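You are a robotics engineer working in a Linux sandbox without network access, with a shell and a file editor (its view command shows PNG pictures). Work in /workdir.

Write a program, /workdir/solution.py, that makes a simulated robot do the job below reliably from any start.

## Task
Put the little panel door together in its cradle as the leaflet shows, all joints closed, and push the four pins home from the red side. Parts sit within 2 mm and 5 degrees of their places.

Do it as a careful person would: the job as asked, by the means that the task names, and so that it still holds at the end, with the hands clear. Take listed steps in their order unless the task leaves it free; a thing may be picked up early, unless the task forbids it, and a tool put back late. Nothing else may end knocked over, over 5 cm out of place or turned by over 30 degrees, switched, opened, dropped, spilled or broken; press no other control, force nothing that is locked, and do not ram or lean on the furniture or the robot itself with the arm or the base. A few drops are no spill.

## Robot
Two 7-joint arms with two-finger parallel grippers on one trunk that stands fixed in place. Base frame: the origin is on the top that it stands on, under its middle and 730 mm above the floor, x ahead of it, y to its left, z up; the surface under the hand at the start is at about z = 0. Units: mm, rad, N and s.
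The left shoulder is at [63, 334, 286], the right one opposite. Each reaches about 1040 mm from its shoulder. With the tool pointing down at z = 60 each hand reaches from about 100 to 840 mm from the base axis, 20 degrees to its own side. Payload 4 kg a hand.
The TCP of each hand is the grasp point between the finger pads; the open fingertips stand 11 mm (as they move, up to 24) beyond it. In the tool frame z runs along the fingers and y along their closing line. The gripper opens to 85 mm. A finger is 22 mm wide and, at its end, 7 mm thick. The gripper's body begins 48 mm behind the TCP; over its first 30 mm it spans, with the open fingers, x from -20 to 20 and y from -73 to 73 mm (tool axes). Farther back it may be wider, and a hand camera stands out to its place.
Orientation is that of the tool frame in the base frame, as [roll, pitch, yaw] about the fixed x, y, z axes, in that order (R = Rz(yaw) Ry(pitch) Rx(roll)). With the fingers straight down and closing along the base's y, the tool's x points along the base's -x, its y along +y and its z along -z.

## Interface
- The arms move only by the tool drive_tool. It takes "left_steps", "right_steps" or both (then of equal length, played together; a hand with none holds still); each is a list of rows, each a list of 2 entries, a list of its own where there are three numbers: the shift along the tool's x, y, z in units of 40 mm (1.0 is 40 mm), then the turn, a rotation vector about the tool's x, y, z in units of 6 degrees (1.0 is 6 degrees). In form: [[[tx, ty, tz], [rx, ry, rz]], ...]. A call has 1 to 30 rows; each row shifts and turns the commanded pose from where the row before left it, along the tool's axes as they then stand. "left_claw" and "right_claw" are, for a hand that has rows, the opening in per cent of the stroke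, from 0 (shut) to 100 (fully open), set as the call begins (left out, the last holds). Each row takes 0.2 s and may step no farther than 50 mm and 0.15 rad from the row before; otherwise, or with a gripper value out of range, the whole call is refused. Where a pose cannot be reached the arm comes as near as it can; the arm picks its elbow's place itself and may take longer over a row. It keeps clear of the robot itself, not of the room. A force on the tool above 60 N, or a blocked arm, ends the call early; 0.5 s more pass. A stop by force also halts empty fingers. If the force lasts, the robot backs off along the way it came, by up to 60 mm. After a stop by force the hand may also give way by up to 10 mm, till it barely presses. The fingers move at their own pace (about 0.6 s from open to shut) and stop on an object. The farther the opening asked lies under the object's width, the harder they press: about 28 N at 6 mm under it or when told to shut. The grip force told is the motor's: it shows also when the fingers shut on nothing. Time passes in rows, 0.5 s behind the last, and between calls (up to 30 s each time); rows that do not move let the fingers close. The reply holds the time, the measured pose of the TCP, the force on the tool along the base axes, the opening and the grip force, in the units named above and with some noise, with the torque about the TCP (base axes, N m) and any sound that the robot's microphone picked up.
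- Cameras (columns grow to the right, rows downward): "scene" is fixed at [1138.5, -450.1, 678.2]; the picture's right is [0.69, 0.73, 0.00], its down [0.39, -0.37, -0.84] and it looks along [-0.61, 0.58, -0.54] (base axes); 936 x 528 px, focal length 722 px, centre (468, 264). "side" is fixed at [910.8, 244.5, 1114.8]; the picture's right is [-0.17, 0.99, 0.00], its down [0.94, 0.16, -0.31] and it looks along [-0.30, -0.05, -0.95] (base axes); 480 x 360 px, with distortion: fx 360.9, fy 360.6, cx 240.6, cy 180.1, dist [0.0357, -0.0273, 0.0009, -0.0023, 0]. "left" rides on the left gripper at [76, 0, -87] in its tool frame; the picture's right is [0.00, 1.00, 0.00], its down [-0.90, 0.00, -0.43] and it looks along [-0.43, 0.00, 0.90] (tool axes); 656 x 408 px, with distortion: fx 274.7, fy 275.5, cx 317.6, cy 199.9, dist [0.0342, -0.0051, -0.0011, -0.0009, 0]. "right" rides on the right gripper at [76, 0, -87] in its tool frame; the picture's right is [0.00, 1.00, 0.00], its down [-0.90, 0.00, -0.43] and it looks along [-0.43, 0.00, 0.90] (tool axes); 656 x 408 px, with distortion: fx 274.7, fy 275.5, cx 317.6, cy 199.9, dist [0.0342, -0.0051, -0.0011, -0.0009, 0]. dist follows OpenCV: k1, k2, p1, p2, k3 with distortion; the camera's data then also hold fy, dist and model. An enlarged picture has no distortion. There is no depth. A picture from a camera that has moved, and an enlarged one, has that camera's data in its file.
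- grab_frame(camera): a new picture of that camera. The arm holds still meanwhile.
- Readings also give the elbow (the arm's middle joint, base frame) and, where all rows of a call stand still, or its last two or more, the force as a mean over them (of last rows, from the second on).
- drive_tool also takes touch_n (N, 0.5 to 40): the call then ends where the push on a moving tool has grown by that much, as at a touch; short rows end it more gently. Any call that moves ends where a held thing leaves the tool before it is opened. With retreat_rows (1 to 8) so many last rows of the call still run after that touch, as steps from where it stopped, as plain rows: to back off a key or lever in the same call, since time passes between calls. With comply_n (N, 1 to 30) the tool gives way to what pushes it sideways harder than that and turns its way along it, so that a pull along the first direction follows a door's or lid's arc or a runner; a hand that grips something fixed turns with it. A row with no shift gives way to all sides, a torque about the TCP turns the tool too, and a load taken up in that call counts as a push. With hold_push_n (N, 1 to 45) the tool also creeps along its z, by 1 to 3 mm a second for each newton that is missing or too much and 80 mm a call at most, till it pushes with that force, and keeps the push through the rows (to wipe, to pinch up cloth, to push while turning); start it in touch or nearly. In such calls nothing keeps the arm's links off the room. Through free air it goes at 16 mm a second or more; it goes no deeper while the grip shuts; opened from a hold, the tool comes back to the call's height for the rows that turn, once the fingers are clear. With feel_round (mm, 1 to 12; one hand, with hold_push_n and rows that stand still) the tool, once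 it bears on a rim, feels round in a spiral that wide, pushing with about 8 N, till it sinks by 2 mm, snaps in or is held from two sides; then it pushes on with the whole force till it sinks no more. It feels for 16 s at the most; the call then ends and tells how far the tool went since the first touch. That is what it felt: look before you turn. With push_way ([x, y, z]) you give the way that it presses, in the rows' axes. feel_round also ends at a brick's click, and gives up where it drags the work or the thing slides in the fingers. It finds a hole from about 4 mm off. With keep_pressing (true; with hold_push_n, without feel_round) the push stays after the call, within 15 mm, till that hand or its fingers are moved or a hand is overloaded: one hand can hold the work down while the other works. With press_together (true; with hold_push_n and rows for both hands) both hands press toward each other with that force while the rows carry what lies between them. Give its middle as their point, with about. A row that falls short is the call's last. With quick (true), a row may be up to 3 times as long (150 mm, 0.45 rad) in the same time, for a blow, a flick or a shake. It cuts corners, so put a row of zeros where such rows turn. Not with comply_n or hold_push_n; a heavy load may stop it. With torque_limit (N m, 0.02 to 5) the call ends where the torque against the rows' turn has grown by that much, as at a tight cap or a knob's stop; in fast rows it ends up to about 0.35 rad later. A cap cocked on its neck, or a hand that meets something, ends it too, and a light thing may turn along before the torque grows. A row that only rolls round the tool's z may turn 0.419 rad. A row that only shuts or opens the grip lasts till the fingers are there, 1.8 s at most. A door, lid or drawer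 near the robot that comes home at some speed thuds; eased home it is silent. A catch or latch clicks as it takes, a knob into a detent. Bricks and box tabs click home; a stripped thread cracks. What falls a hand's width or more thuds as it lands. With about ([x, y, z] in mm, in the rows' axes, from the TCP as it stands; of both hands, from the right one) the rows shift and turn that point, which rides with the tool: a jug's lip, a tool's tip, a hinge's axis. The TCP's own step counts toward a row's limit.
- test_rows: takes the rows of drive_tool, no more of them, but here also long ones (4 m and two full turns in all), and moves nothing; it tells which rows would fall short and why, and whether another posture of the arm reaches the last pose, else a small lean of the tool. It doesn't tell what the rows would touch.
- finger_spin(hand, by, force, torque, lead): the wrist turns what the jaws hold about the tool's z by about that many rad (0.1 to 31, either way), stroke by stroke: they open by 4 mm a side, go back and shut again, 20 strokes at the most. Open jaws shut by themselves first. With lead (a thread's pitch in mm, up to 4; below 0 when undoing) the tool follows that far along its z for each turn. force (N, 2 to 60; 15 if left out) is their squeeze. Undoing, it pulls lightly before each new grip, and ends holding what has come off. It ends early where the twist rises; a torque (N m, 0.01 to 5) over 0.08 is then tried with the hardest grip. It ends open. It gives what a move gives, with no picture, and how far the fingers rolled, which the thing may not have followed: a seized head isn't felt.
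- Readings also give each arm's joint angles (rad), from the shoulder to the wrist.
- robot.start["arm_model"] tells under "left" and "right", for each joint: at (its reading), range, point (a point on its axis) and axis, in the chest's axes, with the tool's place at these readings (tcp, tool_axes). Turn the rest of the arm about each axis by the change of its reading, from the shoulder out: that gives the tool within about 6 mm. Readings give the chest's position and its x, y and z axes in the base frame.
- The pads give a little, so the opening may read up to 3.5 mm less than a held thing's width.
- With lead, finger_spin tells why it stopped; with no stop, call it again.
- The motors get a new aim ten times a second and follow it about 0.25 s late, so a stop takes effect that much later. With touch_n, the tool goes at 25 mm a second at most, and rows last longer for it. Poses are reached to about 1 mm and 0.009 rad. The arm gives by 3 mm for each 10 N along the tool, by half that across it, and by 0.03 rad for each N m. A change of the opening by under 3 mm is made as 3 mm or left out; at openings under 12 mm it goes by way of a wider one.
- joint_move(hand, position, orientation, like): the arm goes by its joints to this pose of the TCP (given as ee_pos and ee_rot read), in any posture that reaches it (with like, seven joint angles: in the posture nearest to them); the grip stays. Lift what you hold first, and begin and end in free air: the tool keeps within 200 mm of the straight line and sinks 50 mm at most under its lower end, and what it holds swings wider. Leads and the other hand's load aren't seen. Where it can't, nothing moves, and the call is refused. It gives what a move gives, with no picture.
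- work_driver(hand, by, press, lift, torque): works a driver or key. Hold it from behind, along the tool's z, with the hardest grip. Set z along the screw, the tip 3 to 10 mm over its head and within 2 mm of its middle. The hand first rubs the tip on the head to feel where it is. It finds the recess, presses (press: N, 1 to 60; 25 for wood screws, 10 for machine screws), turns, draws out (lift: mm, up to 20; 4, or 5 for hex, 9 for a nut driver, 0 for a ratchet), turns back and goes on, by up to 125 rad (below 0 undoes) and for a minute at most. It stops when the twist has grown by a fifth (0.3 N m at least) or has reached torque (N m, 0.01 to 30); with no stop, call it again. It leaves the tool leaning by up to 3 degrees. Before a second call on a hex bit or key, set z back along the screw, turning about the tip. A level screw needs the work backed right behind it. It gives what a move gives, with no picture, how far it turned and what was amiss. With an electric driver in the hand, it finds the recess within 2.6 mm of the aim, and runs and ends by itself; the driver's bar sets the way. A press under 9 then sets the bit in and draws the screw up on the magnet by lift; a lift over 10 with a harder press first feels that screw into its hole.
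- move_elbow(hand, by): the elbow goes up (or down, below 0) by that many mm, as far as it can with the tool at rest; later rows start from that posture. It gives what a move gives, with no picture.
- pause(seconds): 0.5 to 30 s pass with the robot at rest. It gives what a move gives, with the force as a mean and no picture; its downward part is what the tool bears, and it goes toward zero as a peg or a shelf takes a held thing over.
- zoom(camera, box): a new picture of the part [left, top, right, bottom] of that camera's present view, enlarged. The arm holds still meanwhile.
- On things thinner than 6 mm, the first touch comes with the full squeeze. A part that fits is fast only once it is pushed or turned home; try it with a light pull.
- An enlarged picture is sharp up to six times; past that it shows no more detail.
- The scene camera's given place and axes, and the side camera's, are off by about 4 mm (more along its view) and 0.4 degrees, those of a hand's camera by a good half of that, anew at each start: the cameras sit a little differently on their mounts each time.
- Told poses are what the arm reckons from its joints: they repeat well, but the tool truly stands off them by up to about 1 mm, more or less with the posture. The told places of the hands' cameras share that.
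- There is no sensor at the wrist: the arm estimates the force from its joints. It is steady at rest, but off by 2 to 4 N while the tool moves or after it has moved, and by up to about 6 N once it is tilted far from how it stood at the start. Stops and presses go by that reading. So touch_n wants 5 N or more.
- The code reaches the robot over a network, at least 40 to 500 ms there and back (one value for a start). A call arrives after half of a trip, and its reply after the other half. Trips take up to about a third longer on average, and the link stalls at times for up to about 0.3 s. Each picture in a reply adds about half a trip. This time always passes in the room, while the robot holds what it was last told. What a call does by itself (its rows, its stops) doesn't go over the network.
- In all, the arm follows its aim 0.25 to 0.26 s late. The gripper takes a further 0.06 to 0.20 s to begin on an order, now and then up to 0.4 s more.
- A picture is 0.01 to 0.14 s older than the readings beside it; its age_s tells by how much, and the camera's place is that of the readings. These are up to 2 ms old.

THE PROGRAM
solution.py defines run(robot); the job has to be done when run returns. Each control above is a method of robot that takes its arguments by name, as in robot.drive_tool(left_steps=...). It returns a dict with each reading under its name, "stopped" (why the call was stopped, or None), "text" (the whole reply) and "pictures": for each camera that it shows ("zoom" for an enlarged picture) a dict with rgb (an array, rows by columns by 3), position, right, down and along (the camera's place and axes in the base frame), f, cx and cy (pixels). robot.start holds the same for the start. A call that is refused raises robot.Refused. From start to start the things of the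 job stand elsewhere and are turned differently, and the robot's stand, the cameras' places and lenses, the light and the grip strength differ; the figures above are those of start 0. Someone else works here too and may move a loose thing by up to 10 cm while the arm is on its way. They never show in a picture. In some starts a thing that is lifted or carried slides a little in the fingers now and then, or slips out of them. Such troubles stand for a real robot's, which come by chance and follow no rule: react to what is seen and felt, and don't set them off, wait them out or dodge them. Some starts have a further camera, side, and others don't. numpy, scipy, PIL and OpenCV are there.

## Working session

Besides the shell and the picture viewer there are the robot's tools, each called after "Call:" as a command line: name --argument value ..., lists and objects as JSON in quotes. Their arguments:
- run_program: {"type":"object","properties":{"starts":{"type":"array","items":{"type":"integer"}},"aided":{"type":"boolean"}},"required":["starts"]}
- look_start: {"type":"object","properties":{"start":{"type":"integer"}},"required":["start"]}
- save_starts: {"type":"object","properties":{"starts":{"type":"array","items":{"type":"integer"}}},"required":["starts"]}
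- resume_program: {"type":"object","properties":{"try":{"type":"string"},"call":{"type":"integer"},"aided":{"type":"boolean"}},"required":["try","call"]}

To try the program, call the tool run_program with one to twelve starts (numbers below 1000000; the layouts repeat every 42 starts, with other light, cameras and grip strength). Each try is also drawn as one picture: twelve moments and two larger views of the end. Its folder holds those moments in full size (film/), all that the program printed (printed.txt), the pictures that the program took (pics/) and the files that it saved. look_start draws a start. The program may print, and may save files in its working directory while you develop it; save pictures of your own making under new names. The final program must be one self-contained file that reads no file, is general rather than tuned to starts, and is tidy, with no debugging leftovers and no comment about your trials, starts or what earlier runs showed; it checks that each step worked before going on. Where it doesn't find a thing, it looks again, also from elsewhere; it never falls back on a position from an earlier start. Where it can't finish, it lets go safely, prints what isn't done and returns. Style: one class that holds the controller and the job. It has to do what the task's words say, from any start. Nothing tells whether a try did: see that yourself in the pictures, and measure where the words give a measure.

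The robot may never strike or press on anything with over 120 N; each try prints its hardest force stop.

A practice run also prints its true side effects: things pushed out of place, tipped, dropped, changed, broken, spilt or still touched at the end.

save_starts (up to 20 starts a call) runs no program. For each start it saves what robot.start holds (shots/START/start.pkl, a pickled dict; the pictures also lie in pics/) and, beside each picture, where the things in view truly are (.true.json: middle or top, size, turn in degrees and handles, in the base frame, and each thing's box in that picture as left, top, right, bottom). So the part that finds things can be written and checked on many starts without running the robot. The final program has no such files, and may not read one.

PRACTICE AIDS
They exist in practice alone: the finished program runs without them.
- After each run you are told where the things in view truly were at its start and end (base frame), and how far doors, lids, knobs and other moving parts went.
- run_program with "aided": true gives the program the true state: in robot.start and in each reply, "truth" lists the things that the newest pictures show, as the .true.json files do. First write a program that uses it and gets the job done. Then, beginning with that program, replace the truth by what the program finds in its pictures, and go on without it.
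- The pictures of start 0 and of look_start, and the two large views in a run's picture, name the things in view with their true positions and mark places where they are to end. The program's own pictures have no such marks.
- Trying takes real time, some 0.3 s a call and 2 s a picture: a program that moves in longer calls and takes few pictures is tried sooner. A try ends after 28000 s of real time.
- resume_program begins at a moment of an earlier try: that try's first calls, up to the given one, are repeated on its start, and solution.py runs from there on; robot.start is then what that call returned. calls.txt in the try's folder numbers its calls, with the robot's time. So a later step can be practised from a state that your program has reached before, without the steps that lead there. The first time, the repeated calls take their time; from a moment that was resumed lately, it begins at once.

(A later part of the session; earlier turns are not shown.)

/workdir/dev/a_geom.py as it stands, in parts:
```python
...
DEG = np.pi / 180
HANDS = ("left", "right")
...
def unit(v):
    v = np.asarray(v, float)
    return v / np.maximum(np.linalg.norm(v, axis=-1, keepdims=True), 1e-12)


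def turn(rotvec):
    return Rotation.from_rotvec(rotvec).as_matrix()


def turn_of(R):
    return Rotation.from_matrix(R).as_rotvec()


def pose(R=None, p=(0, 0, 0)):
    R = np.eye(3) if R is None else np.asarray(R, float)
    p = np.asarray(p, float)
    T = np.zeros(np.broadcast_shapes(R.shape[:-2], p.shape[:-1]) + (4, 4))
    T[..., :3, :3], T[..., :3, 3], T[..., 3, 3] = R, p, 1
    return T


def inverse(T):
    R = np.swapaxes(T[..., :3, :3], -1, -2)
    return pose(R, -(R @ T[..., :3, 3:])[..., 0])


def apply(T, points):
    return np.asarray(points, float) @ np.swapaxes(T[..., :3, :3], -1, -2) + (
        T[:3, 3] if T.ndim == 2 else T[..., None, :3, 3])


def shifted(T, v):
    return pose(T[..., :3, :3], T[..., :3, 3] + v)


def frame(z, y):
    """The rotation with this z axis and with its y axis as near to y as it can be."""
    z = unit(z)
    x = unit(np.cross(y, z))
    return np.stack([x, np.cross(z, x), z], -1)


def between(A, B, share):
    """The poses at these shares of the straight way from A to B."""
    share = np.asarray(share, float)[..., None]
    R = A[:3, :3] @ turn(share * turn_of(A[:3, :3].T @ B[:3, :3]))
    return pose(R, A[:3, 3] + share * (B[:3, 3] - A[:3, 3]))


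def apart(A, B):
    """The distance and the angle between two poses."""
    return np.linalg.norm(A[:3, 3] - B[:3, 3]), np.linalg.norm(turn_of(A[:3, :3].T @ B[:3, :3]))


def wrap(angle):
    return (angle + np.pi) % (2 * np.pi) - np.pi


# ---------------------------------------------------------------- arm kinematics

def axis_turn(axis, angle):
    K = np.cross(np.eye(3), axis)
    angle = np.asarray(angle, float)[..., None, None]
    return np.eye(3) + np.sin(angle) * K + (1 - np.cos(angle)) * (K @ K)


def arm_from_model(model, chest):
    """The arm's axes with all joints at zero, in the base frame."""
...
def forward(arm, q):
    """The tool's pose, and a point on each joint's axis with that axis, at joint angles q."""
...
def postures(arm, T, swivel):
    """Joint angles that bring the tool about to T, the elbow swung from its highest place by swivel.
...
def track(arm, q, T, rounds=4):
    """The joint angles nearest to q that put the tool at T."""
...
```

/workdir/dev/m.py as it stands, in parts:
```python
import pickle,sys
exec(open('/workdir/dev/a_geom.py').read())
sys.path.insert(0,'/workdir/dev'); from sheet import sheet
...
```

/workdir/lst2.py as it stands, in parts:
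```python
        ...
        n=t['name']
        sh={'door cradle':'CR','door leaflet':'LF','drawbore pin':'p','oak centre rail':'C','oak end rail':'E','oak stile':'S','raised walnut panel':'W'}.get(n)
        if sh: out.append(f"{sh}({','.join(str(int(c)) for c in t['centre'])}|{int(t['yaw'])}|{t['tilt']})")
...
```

```bash
cd /workdir; cat > dev/b_shapes.py <<'EOF'


# ---------------------------------------------------------------- boxes and clearance
# A box is a 4 x 4 pose whose last row holds its half sizes.

def span(v):
    return (-v, v) if np.isscalar(v) else v


def box(x, y, z):
    ends = np.array([span(x), span(y), span(z)], float)
    B = pose(p=ends.mean(1))
    B[3, :3] = np.abs(ends[:, 1] - ends[:, 0]) / 2
    return B


def bar(a, b, across, half_x, half_y):
    """A box from a to b, its y axis toward across."""
    a, b = np.asarray(a, float), np.asarray(b, float)
    B = pose(frame(b - a, across), (a + b) / 2)
    B[..., 3, 0], B[..., 3, 1], B[..., 3, 2] = half_x, half_y, np.linalg.norm(b - a, axis=-1) / 2
    return B


def placed(T, boxes):
    rigid = boxes.copy()
    rigid[..., 3, :3] = 0
    moved = T[..., None, :, :] @ rigid
    moved[..., 3, :3] = boxes[..., 3, :3]
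    return moved


def grown(boxes, margin):
    boxes = np.array(boxes)
    boxes[..., 3, :3] += margin
    return boxes


def separation(A, B):
    """The widest gap along a separating axis for pairs of boxes, below 0 where they overlap."""
    a, b = A[:, 3, :3], B[:, 3, :3]
    R = np.swapaxes(A[:, :3, :3], 1, 2) @ B[:, :3, :3]
    t = np.einsum("nij,ni->nj", A[:, :3, :3], B[:, :3, 3] - A[:, :3, 3])
    S = np.abs(R)
    gap = np.maximum((np.abs(t) - a - np.einsum("nij,nj->ni", S, b)).max(1),
                     (np.abs(np.einsum("nij,ni->nj", R, t)) - b - np.einsum("nij,ni->nj", S, a)).max(1))
    u, v = [1, 2, 0], [2, 0, 1]
    length = np.sqrt(np.maximum(1 - R ** 2, 0))
    cross = (np.abs(t[:, v, None] * R[:, u] - t[:, u, None] * R[:, v]) - a[:, u, None] * S[:, v]
             - a[:, v, None] * S[:, u] - b[:, None, u] * S[:, :, v] - b[:, None, v] * S[:, :, u])
    return np.maximum(gap, np.where(length > 0.05, cross / np.maximum(length, 0.05), -1e9).max((1, 2)))


def clearance(moving, fixed, cap=25.0):
    """For each set of boxes in moving (..., n, 4, 4), its least gap to the fixed boxes, at most cap."""
    flat = moving.reshape(-1, 4, 4)
    gaps = np.full(len(flat), float(cap))
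    size = np.linalg.norm(flat[:, 3, :3], axis=1)
    for B in fixed:
        outside = np.maximum(np.abs((flat[:, :3, 3] - B[:3, 3]) @ B[:3, :3]) - B[3, :3], 0)
        near = np.nonzero(np.linalg.norm(outside, axis=1) - size < np.maximum(gaps, 0.01))[0]
        if len(near):
            gaps[near] = np.minimum(gaps[near], separation(flat[near], np.broadcast_to(B, (len(near), 4, 4))))
    return gaps.reshape(moving.shape[:-2]).min(-1)


# ---------------------------------------------------------------- the robot's body

def fingertip(opening):
    """How far the fingertips stand beyond the TCP."""
    return np.sqrt(57 ** 2 - (opening / 2 - 6) ** 2) - 33


def finger_boxes(opening):
    w, tip = opening / 2, fingertip(opening)
    boxes = []
    for s in (-1, 1):
        knee = (0, s * (56 + 0.22 * w), -65 - 0.54 * w)
        boxes += [box(11, (s * w, s * (w + 7)), (tip - 38, tip)),
                  box(8, (s * (w + 7), s * (w + 13.5)), (tip - 40, tip - 7)),
                  box(15, (s * (w + 1.5), s * (w + 34)), (tip - 58, tip - 38)),
                  bar((0, s * (w + 7.5), tip - 48), (0, s * 13, -86), Y, 19.5, 6),
                  bar((0, s * (w + 27), tip - 48), knee, Y, 15, 8),
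                  bar((0, s * 30, -88), np.array(knee) + (0, s * 6, -4), Y, 15, 9)]
    return np.array(boxes)


HAND_BODY = grown([box(15, 42, (-104, -49)), box(36, 36, (-146, -102)), box((-57, -30), 18, (-121, -83)),
                   box((64, 100), 17, (-118, -83)), box((36, 70), 8, (-129, -104)),
                   box((36, 80), 42, (-166, -140)), box(41, 41, (-355, -146))], 3)
ROOM = np.array([box(3000, 3000, (-200, 0)), box(75, 75, (0, 140)), box((-150, 35), 45, (140, 900)),
                 box((5, 115), (275, 385), (0, 350)), box((5, 115), (-385, -275), (0, 350)),
                 box((-900, -130), 3000, (0, 2000))])


def hand_boxes(opening):
    return np.concatenate([finger_boxes(opening), HAND_BODY])


def link_boxes(arm, q):
    """Boxes round the forearm and the outer half of the upper arm."""
    _, points, axes = forward(arm, q)
    ends = points[..., 2:4, :], points[..., [3, 5], :]
    way = unit(ends[1] - ends[0])
    return bar(ends[0] - 45 * way, ends[1] + 45 * way, axes[..., 3:4, :], 54, 54)


# ---------------------------------------------------------------- the things of the job

def block(x, y, z):
    return np.array(list(product(span(x), span(y), span(z))), float)


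def mirrored(points, axis):
    return [points, points * (1 - 2 * axis)]


def circle(centre, radius, normal, corners=10):
    u = np.roll(normal, 1)
    angle = np.arange(corners)[:, None] * 2 * np.pi / corners
    return np.array(centre) + radius * (np.cos(angle) * u + np.sin(angle) * np.cross(normal, u))


def patch(x, y, z):
    return block(x, y, (z, z))[[0, 2, 6, 4]]


def planes_of(pieces):
    """The face planes of convex pieces, padded to one length."""
    planes = [np.unique(np.round(ConvexHull(points).equations, 6) + 0.0, axis=0) for points in pieces]
    most = max(map(len, planes))
    return np.array([np.r_[p, np.tile([0, 0, 0, -1.0], (most - len(p), 1))] for p in planes])


def inside(planes, points):
    return ((planes[..., :3] @ points.T + planes[..., 3:]).max(1) < 1e-4).any(0)


def edges_of(points, planes):
    on = np.abs(points @ planes[:, :3].T + planes[:, 3]) < 1e-3
    for i, j in zip(*np.nonzero(np.triu(on.T.astype(int) @ on, 1) > 1)):
        ends = points[on[:, i] & on[:, j]]
        along = ends @ np.cross(planes[i, :3], planes[j, :3])
        if np.ptp(along) > 1e-3:
            yield ends[along.argmin()], ends[along.argmax()], planes[i, :3], planes[j, :3]


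def face_spots(pieces, planes, count):
    """Points spread evenly over the outer faces, as rows of place, normal and the piece's number."""
    rng = np.random.default_rng(0)
    hulls = [ConvexHull(points) for points in pieces]
    corners = np.concatenate([hull.points[hull.simplices] for hull in hulls])
    tags = np.concatenate([np.c_[hull.equations[:, :3], np.full(len(hull.simplices), i)]
                           for i, hull in enumerate(hulls)])
    area = np.linalg.norm(np.cross(corners[:, 1] - corners[:, 0], corners[:, 2] - corners[:, 0]), axis=1)
    chosen = rng.choice(len(area), 5 * count, p=area / area.sum())
    points = np.einsum("nk,nkc->nc", rng.dirichlet((1.5, 1.5, 1.5), len(chosen)), corners[chosen])
    free = ~np.any([inside(planes, points + reach * tags[chosen, :3]) for reach in (0.5, 7)], axis=0)
    return np.c_[points, tags[chosen]][free][:count]


def shape(pieces, colours, boxes, marks=(), same=(), step=7.0, smooth=False):
    """A thing's model: convex pieces with their colours, outlines marked on them, and coarse boxes.

    same lists the axes about which half a turn leaves the thing as it was.
    """
    planes = planes_of(pieces)
    edges = [edge for points, own in zip(pieces, planes) for edge in edges_of(points, own)]
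    edges += [(a, b, normal, normal) for line, normal in marks for a, b in zip(line, np.roll(line, 1, 0))]
    samples = []
    for a, b, n1, n2 in edges:
        length = np.linalg.norm(b - a)
        count = max(1, round(length / np.clip(length / 5, step / 2, step)))
        points = a + (np.arange(count)[:, None] + 0.5) / count * (b - a)
        filled = np.ones(count)
        if n1 is not n2:
            u, v = 0.1 * np.linalg.pinv(np.array([n1, n2])).T
            filled = np.sum([inside(planes, points + s * u + t * v) for s, t in product((-1, 1), repeat=2)], 0)
        samples += [np.r_[p, unit(b - a), n1, n2, length / count, f == 1] for p, f in zip(points, filled) if f % 2]
    samples, spots = np.array(samples), face_spots(pieces, planes, 150)
    colours = np.array(colours + colours[-1:] * (len(pieces) - len(colours)))
    corners = np.concatenate(pieces)
    return Record(planes=planes, points=samples[:, :3], along=samples[:, 3:6], span=samples[:, 12],
                  normals=samples[:, 6:12].reshape(-1, 2, 3), convex=samples[:, 13] > 0, smooth=smooth,
                  spots=spots[:, :3], spot_normals=spots[:, 3:6], spot_colours=colours[spots[:, 6].astype(int)],
                  boxes=np.array(boxes), radius=np.linalg.norm(corners, axis=1).max(), corners=corners,
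                  same=[pose()] + [pose(turn(np.pi * axis)) for axis in same])


OAK, GREY, RED, WALNUT, PAPER, STEEL = range(6)
BASE_TOP, BOARD_TOP = 40.0, 9.0
MORTISE_PITCH, RAIL_BODY, RAIL_END = 117.0, 59.0, 83.0
PIN_END, PIN_NECK = 26.0, -2.0


def cradle_shape():
    def fence(sign, top):
        return np.r_[block(85, (sign * 9.35, sign * 23.35), (40, top - 3)),
                     block(85, (sign * 12.3, sign * 23.35), (top, top))]
    stop = np.r_[block((135.6, 149.7), 20, (40, 51)), block((138.6, 149.7), 20, (54, 54))]
    return shape([block(150, 70, (0, 40)), fence(1, 64), fence(-1, 54), *mirrored(stop, X)], [OAK],
                 [box(150, 70, (0, 40)), box(85, (9.4, 23.4), (40, 64)), box(85, (-23.4, -9.4), (40, 54)),
                  box((135.6, 150), 20, (40, 54)), box((-150, -135.6), 20, (40, 54))],
                 marks=[(patch(130, (-65, -45), 40), Z)], step=10)


def stile_shape():
    pieces = [block(135, 9, (-18, -10)), *mirrored(block(135, (3.05, 9), (-10, 18)), Y),
              *mirrored(block((127, 135), 3.05, (-10, 18)), X), *mirrored(block((10.1, 107), 3.05, (-10, 10.3)), X)]
    holes = [(circle((x * MORTISE_PITCH, 9 * y, 6), 4.1, y * Y), y * Y) for x, y in product((-1, 1), repeat=2)]
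    return shape(pieces, [OAK], [box(135, 9, 18)], marks=holes, same=[Z], step=9)


def rail_shape(end):
    tenon = np.r_[block(9.85, 2.8, (RAIL_BODY, RAIL_END - 3)), block(7.5, 1.8, (RAIL_END, RAIL_END))]
    pieces = [*mirrored(block(18, (3.05, 9), RAIL_BODY), Y), block((-18 if end else -10, 10), 3.05, RAIL_BODY),
              *mirrored(tenon, Z)]
    holes = [(circle((0, 2.8 * y, 71 * z), 4.4, y * Y), y * Y) for y, z in product((-1, 1), repeat=2)]
    return shape(pieces, [OAK], [box(18, 9, RAIL_BODY), box(9.9, 2.8, RAIL_END)], marks=holes if end else (),
                 same=[X] if end else [X, Y, Z], step=7)


def panel_shape():
    pieces = [np.r_[block(47.5, 2.6, 62.5), block(45.6, 1.3, 66.5)],
              np.r_[block(36.5, 2.6, 55.5), block(24.6, 6.9, 43.6)]]
    return shape(pieces, [WALNUT], [box(47.5, 2.6, 66.5), box(31, 7, 50)], same=[X, Y, Z], step=8)


def pin_shape():
    def lathe(*profile):
        return np.concatenate([circle((0, 0, z), r, Z, 20) for z, r in profile])
    head = lathe((PIN_NECK, 7.1), (PIN_NECK + 0.5, 7.55), (PIN_END - 1.2, 7.55), (PIN_END, 6.5))
    shaft = lathe((-PIN_END, 1.9), (-19.5, 3.8), (PIN_NECK, 3.8))
    return shape([head, shaft], [RED, STEEL], [box(7, 7, (PIN_NECK, PIN_END)), box(3.5, 3.5, (-PIN_END, PIN_NECK))],
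                 step=4, smooth=True)


PANEL_STANDS = ((40, -5, 0), (-40, -100, 0))


def rail_board_shape():
    pieces = [block(125, 155, (0, 9)), block(110, (81, 109), (9, 35))]
    boxes = [box(125, 155, (0, 9)), box(110, (81, 109), (9, 35))]
    for at in PANEL_STANDS:
        pieces += [p + at for p in [block(55, 14, (9, 21)), *mirrored(block((40, 55), 14, (21, 49)), X)]]
        boxes += list(placed(pose(p=at), np.array([box(55, 14, (9, 21)), box((40, 55), 14, (21, 49)),
                                                   box((-55, -40), 14, (21, 49))])))
    slots = [(patch((x - 10.3, x + 10.3), (91.7, 98.3), 35), Z) for x in (-80, 0, 80)]
    return shape(pieces, [GREY, OAK], boxes, marks=slots, step=12)


def stile_board_shape():
    holes = [(circle((-75, y, 35), 3.8, Z, 8), Z) for y in (-105, -35, 35, 105)]
    return shape([block(125, 155, (0, 9)), block((-88, -62), 125, (9, 35))], [GREY, OAK],
                 [box(125, 155, (0, 9)), box((-88, -62), 125, (9, 35))], marks=holes, step=12)


def leaflet_shape():
    foot, top = (0, -96, 1), (0, 55, 263)
    sheet = np.concatenate([block(210, 1, (0, 0)) + end for end in (foot, top)])
    return shape([sheet, block(210, 96, (0, 1.5))], [PAPER],
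                 [bar(foot, top, Y, 210, 3), box(210, 96, (0, 2)), box(140, (20, 96), (0, 200))], step=16)


SHAPES = {"cradle": cradle_shape(), "stile": stile_shape(), "end rail": rail_shape(True),
          "centre rail": rail_shape(False), "panel": panel_shape(), "pin": pin_shape(),
          "rail board": rail_board_shape(), "stile board": stile_board_shape(), "leaflet": leaflet_shape()}


def thing(kind, T):
    return Record(kind=kind, shape=SHAPES[kind], T=T, fitted=False)


def boxes_of(things):
    return np.concatenate([placed(t.T, t.shape.boxes) for t in things] + [np.zeros((0, 4, 4))])
EOF
cat > dev/e_motion.py <<'EOF'


# ---------------------------------------------------------------- the controller and the job

class DoorJob:
    SWIVELS = np.array([0, 0.25, -0.25, 0.5, -0.5, 0.8, -0.8])

    def __init__(self, robot):
        self.robot = robot
        self.reading = start = robot.start
        chest = pose(np.array(start["chest axes"]).T, start["chest position"])
        self.arms = {hand: arm_from_model(start["arm_model"][hand], chest) for hand in HANDS}
        self.lens = {hand: start["pictures"][hand] for hand in HANDS}
        self.mount = {hand: inverse(self.tool(hand)) @ camera_pose(self.lens[hand]) for hand in HANDS}
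        self.mount_fix = {hand: pose() for hand in HANDS}
        self.held = {hand: None for hand in HANDS}
        self.things = []
        self.unseen = np.array([box(3000, 3000, (0, 262))])

    # ------------------------------------------------------------ readings

    def tool(self, hand):
        return pose(Rotation.from_euler("xyz", self.reading[hand + "_ee_rot"]).as_matrix(),
                    self.reading[hand + "_ee_pos"])

    def joints(self, hand):
        return np.array(self.reading[hand + "_joint angles"])

    def opening(self, hand):
        return float(np.clip(self.reading[hand + "_opening"], 0, 85))

    def force(self, hand):
        return np.array(self.reading[hand + "_ft_force"])

    def note(self, reading):
        """Takes in a reply and moves what the hands hold along with them."""
        self.reading = reading
        for hand, hold in self.held.items():
            if hold:
                hold.part.T = self.tool(hand) @ hold.in_tool
        return reading

    # ------------------------------------------------------------ moving

    def drive(self, hand, poses, opening=None, start=None, **options):
        """Drives through the poses, one row each; tells whether all rows ran."""
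        poses = [self.tool(hand) if start is None else start, *poses]
        steps = [inverse(A) @ B for A, B in zip(poses, poses[1:])]
        rows = [[list(step[:3, 3] / 40), list(turn_of(step[:3, :3]) / (6 * DEG))] for step in steps]
        if opening is not None:
            options[hand + "_claw"] = float(np.clip(opening / 0.85, 0, 100))
        for first in range(0, len(rows), 30):
            if self.note(self.robot.drive_tool(**{hand + "_steps": rows[first:first + 30]}, **options))["stopped"]:
                return False
        return True

    def move(self, hand, T, speed=30.0, **options):
        """Moves straight to T, easing in and out, by at most speed mm a row."""
        start = self.tool(hand)
        distance, angle = apart(start, T)
        rows = int(np.ceil(1.4 * max(distance / speed, angle / (speed * 0.004), 0.5)))
        share = np.arange(1, rows + 1) / rows
        return self.drive(hand, between(start, T, share - np.sin(2 * np.pi * share) * 0.06), **options)

    def set_opening(self, hand, opening):
        self.drive(hand, [self.tool(hand)], opening)

    def obstacles(self, hand, leave_out=()):
        """The boxes that this hand has to keep clear of."""
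        other = HANDS[hand == "left"]
        skip = [*leave_out, *([self.held[hand].part] if self.held[hand] else [])]
        return np.concatenate([ROOM, self.unseen, boxes_of([t for t in self.things if not among(t, skip)]),
                               grown(placed(self.tool(other), hand_boxes(self.opening(other))), 4),
                               grown(link_boxes(self.arms[other], self.joints(other)), 15)])

    def load_boxes(self, hand):
        """The hand with what it holds, in the tool's frame."""
        hold = self.held[hand]
        return np.concatenate([hand_boxes(self.opening(hand))]
                              + ([placed(hold.in_tool, hold.part.shape.boxes)] if hold else []))

    def reach(self, hand, stations, fixed, near=None):
        """For runs of tool poses (n, stations, 4, 4), the best posture at the first and its cost."""
        arm = self.arms[hand]
        q, room = postures(arm, stations[:, :, None], self.SWIVELS)
        room = np.where(np.abs(q - q[:, :1]).max((1, 3)) < 1.3, room.min(1), -1)
        cost = np.where(room > 0.1, 6 * np.maximum(0.4 - room, 0) + 0.8 * self.SWIVELS ** 2, np.inf)
        if near is not None:
            cost += 0.25 * np.abs(q[:, 0] - near).max(-1)
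        i, j = np.nonzero(np.isfinite(cost))
        if len(i):
            gap = clearance(link_boxes(arm, q[i, :, j]), fixed, 40).min(-1)
            cost[i, j] += np.where(gap > 5, (40 - gap) / 40, np.inf)
        best = cost.argmin(1)
        each = np.arange(len(best))
        return q[each, 0, best], cost[each, best]

    def route(self, hand, goal):
        """Postures to pass on a free way to the goal posture, or None."""
        arm, fixed, load = self.arms[hand], self.obstacles(hand), self.load_boxes(hand)

        def gaps(q):
            return np.minimum(clearance(placed(forward(arm, q)[0], load), fixed),
                              clearance(link_boxes(arm, q), fixed))

        def free(a, b):
            q = np.linspace(a, b, 3 + int(np.abs(b - a) @ (45, 45, 35, 35, 25, 25, 8)))
            gap, T = gaps(q), forward(arm, q)[0]
            way = np.r_[0, np.cumsum(np.linalg.norm(np.diff(apply(T, 100 * np.eye(3)), axis=0), axis=-1).max(-1))]
            wanted = np.minimum(gap[0] + 0.05 * way, gap[-1] + 0.05 * (way[-1] - way)) - 2
            return (gap >= np.minimum(wanted, 18)).all()

        def raised(q):
            T = forward(arm, q)[0]
            options = [track(arm, q, shifted(T, rise * Z)) for rise in (70, 160)]
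            options += [q - (0, lift, 0, 0, 0, 0, 0) for lift in (0.25, 0.55)]
            options += [np.r_[q[0], 0.1, 0, 1.3, 0, 1.6, q[6]]]
            return [o for o in options if (np.abs(o - q)[:6] < 2.5).all() and (o > arm.limits[:, 0] + 0.05).all()
                    and (o < arm.limits[:, 1] - 0.05).all() and gaps(o) > 18]

        start = self.joints(hand)
        if free(start, goal):
            return [goal]
        firsts = [[]] + [[q] for q in raised(start) if free(start, q)]
        lasts = [[]] + [[q] for q in raised(goal) if free(q, goal)]
        ways = sorted(((a, b) for a, b in product(firsts, lasts) if a or b),
                      key=lambda w: (np.abs(np.diff([start, *w[0], *w[1], goal], axis=0)).max(1) + 0.3).sum())
        return next((a + b + [goal] for a, b in ways if free((a or [start])[0], (b or [goal])[0])), None)

    def swing(self, hand, goal):
        """Turns the joints to the goal posture, in legs that each keep near a straight line."""
        arm, start = self.arms[hand], self.joints(hand)
        T = forward(arm, np.linspace(start, goal, 15))[0]
        way = T[:, :3, 3]
        if (np.linalg.norm(way - np.linspace(way[0], way[-1], 15), axis=1).max() > 130
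                or way[:, 2].min() < way[[0, -1], 2].min() - 35):
            return self.swing(hand, (start + goal) / 2) and self.swing(hand, goal)
        try:
            self.note(self.robot.joint_move(hand=hand, position=list(way[-1]), like=list(goal),
                                            orientation=list(Rotation.from_matrix(T[-1, :3, :3]).as_euler("xyz"))))
        except self.robot.Refused:
            return False
        return not self.reading["stopped"]

    def travel(self, hand, T, q):
        """Brings the tool to T in about the posture q; tells whether it got there."""
        way = self.route(hand, track(self.arms[hand], q, T))
        return way is not None and all(self.swing(hand, goal) for goal in way)

    def travel_to_any(self, hand, poses, penalty=0.0):
        """Travels to whichever of the poses is free and easiest to reach."""
        fixed = self.obstacles(hand)
        q, cost = self.reach(hand, poses[:, None], fixed, self.joints(hand))
        cost += penalty + np.where(clearance(placed(poses, self.load_boxes(hand)), fixed) > 20, 0, np.inf)
        return any(self.travel(hand, poses[i], q[i]) for i in np.argsort(cost)[:4] if np.isfinite(cost[i]))

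    def park(self, hand):
        side = 1 if hand == "left" else -1
        poses = pose(pointing_down(np.arange(12) * 30 * DEG), (300, side * 640, 400))
        return self.tool(hand)[1, 3] * side > 600 and self.tool(hand)[2, 3] > 380 or self.travel_to_any(hand, poses)

    # ------------------------------------------------------------ looking

    def shoot(self, hand, centre=None, radius=None):
        """A picture from the hand's camera, enlarged round the ball that is given."""
        lens = self.lens[hand]
        size = np.array(lens["rgb"].shape[1::-1], float)
        half, middle = size / 2, size / 2
        if centre is not None:
            p = apply(inverse(self.tool(hand) @ self.mount[hand]), centre)
            depth = max(p[2], 30)
            half = half * np.clip(lens["f"] * radius / depth / half[1], 1 / 6, 1)
            middle = np.clip(lens["f"] * p[:2] / depth + (lens["cx"], lens["cy"]), half, size - half)
        picture = self.robot.zoom(camera=hand, box=list(np.r_[middle - half, middle + half]))["pictures"]["zoom"]
        return view_of(picture, hand, self.mount_fix[hand], placed(self.tool(hand), finger_boxes(self.opening(hand))))

    def look(self, hand, centre, radius, distance, toward=Z):
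        """Takes the camera to about that distance from centre, that way, for a picture; None if it can't."""
        poses, penalty = [], []
        for lean, scale in product((1, 0.6), (1, 0.85, 1.2)):
            way = unit(Z + lean * (unit(toward) - Z))
            eye = centre + way * distance * scale
            for pitch, side in ((12, 0), (0, 0), (25, 0), (12, 18), (12, -18)):
                yaw = np.arange(18) * 20 * DEG
                R = frame(-way, pointing_down(yaw)[..., 1]) @ turn((side * DEG, pitch * DEG, 0))
                poses.append(pose(R, eye - R @ self.mount[hand][:3, 3]))
                penalty.append(np.full(18, 3 * (1 - lean) + 3 * abs(scale - 1) + 0.02 * (abs(pitch - 12) + abs(side))))
        if self.travel_to_any(hand, np.concatenate(poses), np.concatenate(penalty)):
            return self.shoot(hand, centre, radius)
        return None
EOF
cat >> dev/a_geom.py <<'EOF'
EOF
python3 - <<'EOF'
s=open('/workdir/dev/a_geom.py').read()
s=s.replace('''def wrap(angle):
    return (angle + np.pi) % (2 * np.pi) - np.pi
''','''def wrap(angle):
    return (angle + np.pi) % (2 * np.pi) - np.pi


def pointing_down(yaw):
    """The tool's orientation with the fingers straight down and the camera looking toward yaw."""
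    return axis_turn(Z, yaw) @ np.diag([-1.0, 1, -1])


def among(item, items):
    return any(item is other for other in items)
''')
open('/workdir/dev/a_geom.py','w').write(s)
EOF
cat > dev/c_vision.py <<'EOF'


# ---------------------------------------------------------------- pictures

def camera_pose(picture):
    axes = np.array([picture["right"], picture["down"], picture["along"]]).T
    return pose(Rotation.from_matrix(axes).as_matrix(), picture["position"])


def view_of(picture, hand, mount_fix, fingers):
    told = camera_pose(picture)
    return Record(rgb=picture["rgb"], hand=hand, told=told, T=told @ mount_fix, fingers=grown(fingers, 2),
                  f=picture["f"], centre=np.array([picture["cx"], picture["cy"]]) - 0.5, maps=None)
EOF
cat > dev/z_collect.py <<'EOF'

import pickle,time
def run(robot):
    j=DoorJob(robot); t0=time.time(); log={'wide':[], 'cal':[], 'rail':[], 'stile':[],'truth':{}}
    def tr(r):
        for t in r.get('truth') or []: log['truth'][t['name'],tuple(t['centre'])]=t
    tr(robot.start); oz=robot.zoom
    def zoom(**k):
        r=oz(**k); tr(r); return r
    robot.zoom=zoom
    for h in HANDS: j.move(h,shifted(j.tool(h),Z*max(0,340-j.tool(h)[2,3])))
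    j.park('right')
    for p in ((430,470,400),(560,260,400),(400,130,400)):
        yaw=np.arange(-2,3)*15*DEG
        if j.travel_to_any('left',pose(pointing_down(yaw),p),abs(yaw)): log['wide'].append(j.shoot('left'))
        else: print('no wide',p)
    print('wide',j.reading['time'])
    def get(n): return [t for t in log['truth'].values() if t['name']==n][0]
    def add(n,k):
        t=get(n); j.things.append(thing(k,pose(turn(Z*t['yaw']*DEG),t['centre'][:2]+[0]))); return j.things[-1]
    add('door leaflet','leaflet'); c=add('door cradle','cradle'); b=add('rail and panel board','rail board')
    j.unseen=np.array([box(3000,3000,(0,170))])
    def cal(h,c):
        arm=j.arms[h]; P=pose(pointing_down(np.arange(12)*30*DEG),c*[1,1,0]+Z*250)
        q=postures(arm,P,0)[0]
        for want in np.array([2.3,0.2,-1.9])*np.sign(j.joints(h)[6]):
            if j.travel_to_any(h,P,3*abs(q[:,6]-want)): log['cal'].append(j.shoot(h,c,170))
            else: print('no cal')
    def survey(h,c,key):
        c=c+Z*15
        for k,az in enumerate((0,60,120,180,240,300)):
            w=turn(Z*az*DEG)@np.array([np.sin(22*DEG),0,np.cos(22*DEG)])
            v=j.look(h,c,290,450,w)
            if v: log[key].append(v)
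            else: print('no view',key,az)
        print(key,j.reading['time'])
    cal('left',c.T[:3,3]+Z*40)
    survey('left',b.T[:3,3],'rail')
    j.park('left')
    for p in ((430,-130,400),(520,-260,400)):
        yaw=np.arange(-2,3)*15*DEG
        if j.travel_to_any('right',pose(pointing_down(yaw),p),abs(yaw)): log['wide'].append(j.shoot('right'))
        else: print('no wide',p)
    s=add('stile and pin board','stile board')
    cal('right',s.T[:3,3]+Z*20)
    survey('right',s.T[:3,3],'stile')
    log['mount']=j.mount
    pickle.dump(log,open('log.pkl','wb')); print(time.time()-t0,time.process_time())
EOF
cat dev/a_geom.py dev/b_shapes.py dev/c_vision.py dev/e_motion.py dev/z_collect.py > solution.py; time python3 -c "
exec(open('solution.py').read())
for k,s in SHAPES.items(): print(k,len(s.points),s.planes.shape,len(s.spots))"
```

```text
cradle 572 (5, 7, 4) 150
stile 386 (7, 6, 4) 150
end rail 348 (5, 10, 4) 150
centre rail 380 (5, 10, 4) 150
panel 272 (2, 14, 4) 150
pin 480 (2, 62, 4) 150
rail board 584 (8, 6, 4) 150
stile board 344 (2, 6, 4) 150
leaflet 286 (2, 6, 4) 150
real	0m0.704s
user	0m0.711s
sys	0m0.069s
```

Call:
run_program --starts '[2,9]' --aided true

```text
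start 2: the program crashed; ended at 32 s after 15 calls; force stops 0; side effects: none; picture: runs/007_start2/film.png
truly, at the start (base frame, mm): door cradle middle [454.0, 11.0, 32.0], turned -72.0 degrees; oak stile middle [312.0, -151.0, 27.0], turned 131.0 degrees; oak stile middle [259.0, -197.0, 27.0], turned 131.0 degrees; drawbore pin middle [192.0, -221.0, 16.0], turned 40.0 degrees; drawbore pin middle [164.0, -164.0, 16.0], turned 43.0 degrees; drawbore pin middle [161.0, -290.0, 16.0], turned -141.0 degrees; drawbore pin middle [333.0, -120.0, 16.0], turned -128.0 degrees; oak end rail middle [466.0, 345.0, 10.0], turned 28.0 degrees; oak centre rail middle [767.0, 304.0, 18.0], turned 28.0 degrees; oak end rail middle [623.0, 191.0, 18.0], turned -94.0 degrees; raised walnut panel middle [708.0, 140.0, 78.0], turned 49.0 degrees; raised walnut panel middle [690.0, 263.0, 78.0], turned 49.0 degrees; door leaflet middle [236.0, 230.0, 133.0], turned 43.0 degrees; rail and panel board middle [659.0, 236.0, 25.0], turned 49.0 degrees; stile and pin board middle [247.0, -206.0, 18.0], turned 41.0 degrees
truly, at the end (base frame, mm): door cradle middle [454.0, 11.0, 32.0], turned -72.0 degrees; oak stile middle [312.0, -151.0, 27.0], turned 131.0 degrees; oak stile middle [259.0, -197.0, 27.0], turned 131.0 degrees; drawbore pin middle [192.0, -221.0, 16.0], turned 40.0 degrees; drawbore pin middle [164.0, -164.0, 16.0], turned 43.0 degrees; drawbore pin middle [161.0, -290.0, 16.0], turned -141.0 degrees; drawbore pin middle [333.0, -120.0, 16.0], turned -128.0 degrees; oak end rail middle [466.0, 345.0, 10.0], turned 28.0 degrees; oak centre rail middle [767.0, 304.0, 18.0], turned 28.0 degrees; oak end rail middle [623.0, 191.0, 18.0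], turned -94.0 degrees; raised walnut panel middle [708.0, 140.0, 78.0], turned 49.0 degrees; raised walnut panel middle [690.0, 263.0, 78.0], turned 49.0 degrees; door leaflet middle [236.0, 230.0, 133.0], turned 43.0 degrees; rail and panel board middle [659.0, 236.0, 25.0], turned 49.0 degrees; stile and pin board middle [247.0, -206.0, 18.0], turned 41.0 degrees
wide 15.6
Traceback (most recent call last):
  File "solution.py", line 678, in run
    survey('left',b.T[:3,3],'rail')
    ~~~~~~^^^^^^^^^^^^^^^^^^^^^^^^^
  File "solution.py", line 673, in survey
    v=j.look(h,c,290,450,w)
  File "solution.py", line 635, in look
    R = frame(-way, pointing_down(yaw)[..., 1]) @ turn((side * DEG, pitch * DEG, 0))
        ~~~~~^^^^^^^^^^^^^^^^^^^^^^^^^^^^^^^^^^
  File "solution.py", line 59, in frame
    return np.stack([x, np.cross(z, x), z], -1)
           ~~~~~~~~^^^^^^^^^^^^^^^^^^^^^^^^^^^^
ValueError: all input arrays must have the same shape

start 9: the program crashed; ended at 55 s after 15 calls; force stops 0; side effects: none; picture: runs/007_start9/film.png
truly, at the start (base frame, mm): door cradle middle [536.0, 144.0, 32.0], turned 2.0 degrees; oak stile middle [550.0, -40.0, 27.0], turned 180.0 degrees; oak stile middle [550.0, -110.0, 27.0], turned 180.0 degrees; drawbore pin middle [385.0, -228.0, 26.0], turned 156.0 degrees; drawbore pin middle [450.0, -76.0, 16.0], turned 60.0 degrees; drawbore pin middle [414.0, -264.0, 11.0], turned -145.0 degrees; drawbore pin middle [550.0, 9.0, 26.0], turned 9.0 degrees; oak end rail middle [555.0, 555.0, 18.0], turned -53.0 degrees; oak centre rail middle [694.0, 413.0, 90.0], turned 99.0 degrees; oak end rail middle [630.0, 361.0, 18.0], turned -158.0 degrees; raised walnut panel middle [672.0, 402.0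, 78.0], turned 97.0 degrees; raised walnut panel middle [569.0, 470.0, 78.0], turned 97.0 degrees; door leaflet middle [271.0, 215.0, 133.0], turned 90.0 degrees; stile and pin board middle [550.0, -125.0, 18.0], turned 90.0 degrees; rail and panel board middle [569.0, 430.0, 25.0], turned 97.0 degrees
truly, at the end (base frame, mm): door cradle middle [536.0, 144.0, 32.0], turned 2.0 degrees; oak stile middle [550.0, -40.0, 27.0], turned 180.0 degrees; oak stile middle [550.0, -110.0, 27.0], turned 180.0 degrees; drawbore pin middle [385.0, -228.0, 26.0], turned 156.0 degrees; drawbore pin middle [450.0, -76.0, 16.0], turned 60.0 degrees; drawbore pin middle [414.0, -264.0, 11.0], turned -145.0 degrees; drawbore pin middle [550.0, 9.0, 26.0], turned 9.0 degrees; oak end rail middle [555.0, 555.0, 18.0], turned -53.0 degrees; oak centre rail middle [694.0, 413.0, 90.0], turned 99.0 degrees; oak end rail middle [630.0, 361.0, 18.0], turned -158.0 degrees; raised walnut panel middle [672.0, 402.0, 78.0], turned 97.0 degrees; raised walnut panel middle [569.0, 470.0, 78.0], turned 97.0 degrees; door leaflet middle [271.0, 215.0, 133.0], turned 90.0 degrees; stile and pin board middle [550.0, -125.0, 18.0], turned 90.0 degrees; rail and panel board middle [569.0, 430.0, 25.0], turned 97.0 degrees; black star knob middle [415.0, -605.0, 14.0], turned -90.0 degrees
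wide 38.3
Traceback (most recent call last):
  File "solution.py", line 678, in run
    survey('left',b.T[:3,3],'rail')
    ~~~~~~^^^^^^^^^^^^^^^^^^^^^^^^^
  File "solution.py", line 673, in survey
    v=j.look(h,c,290,450,w)
  File "solution.py", line 635, in look
    R = frame(-way, pointing_down(yaw)[..., 1]) @ turn((side * DEG, pitch * DEG, 0))
        ~~~~~^^^^^^^^^^^^^^^^^^^^^^^^^^^^^^^^^^
  File "solution.py", line 59, in frame
    return np.stack([x, np.cross(z, x), z], -1)
           ~~~~~~~~^^^^^^^^^^^^^^^^^^^^^^^^^^^^
ValueError: all input arrays must have the same shape
```

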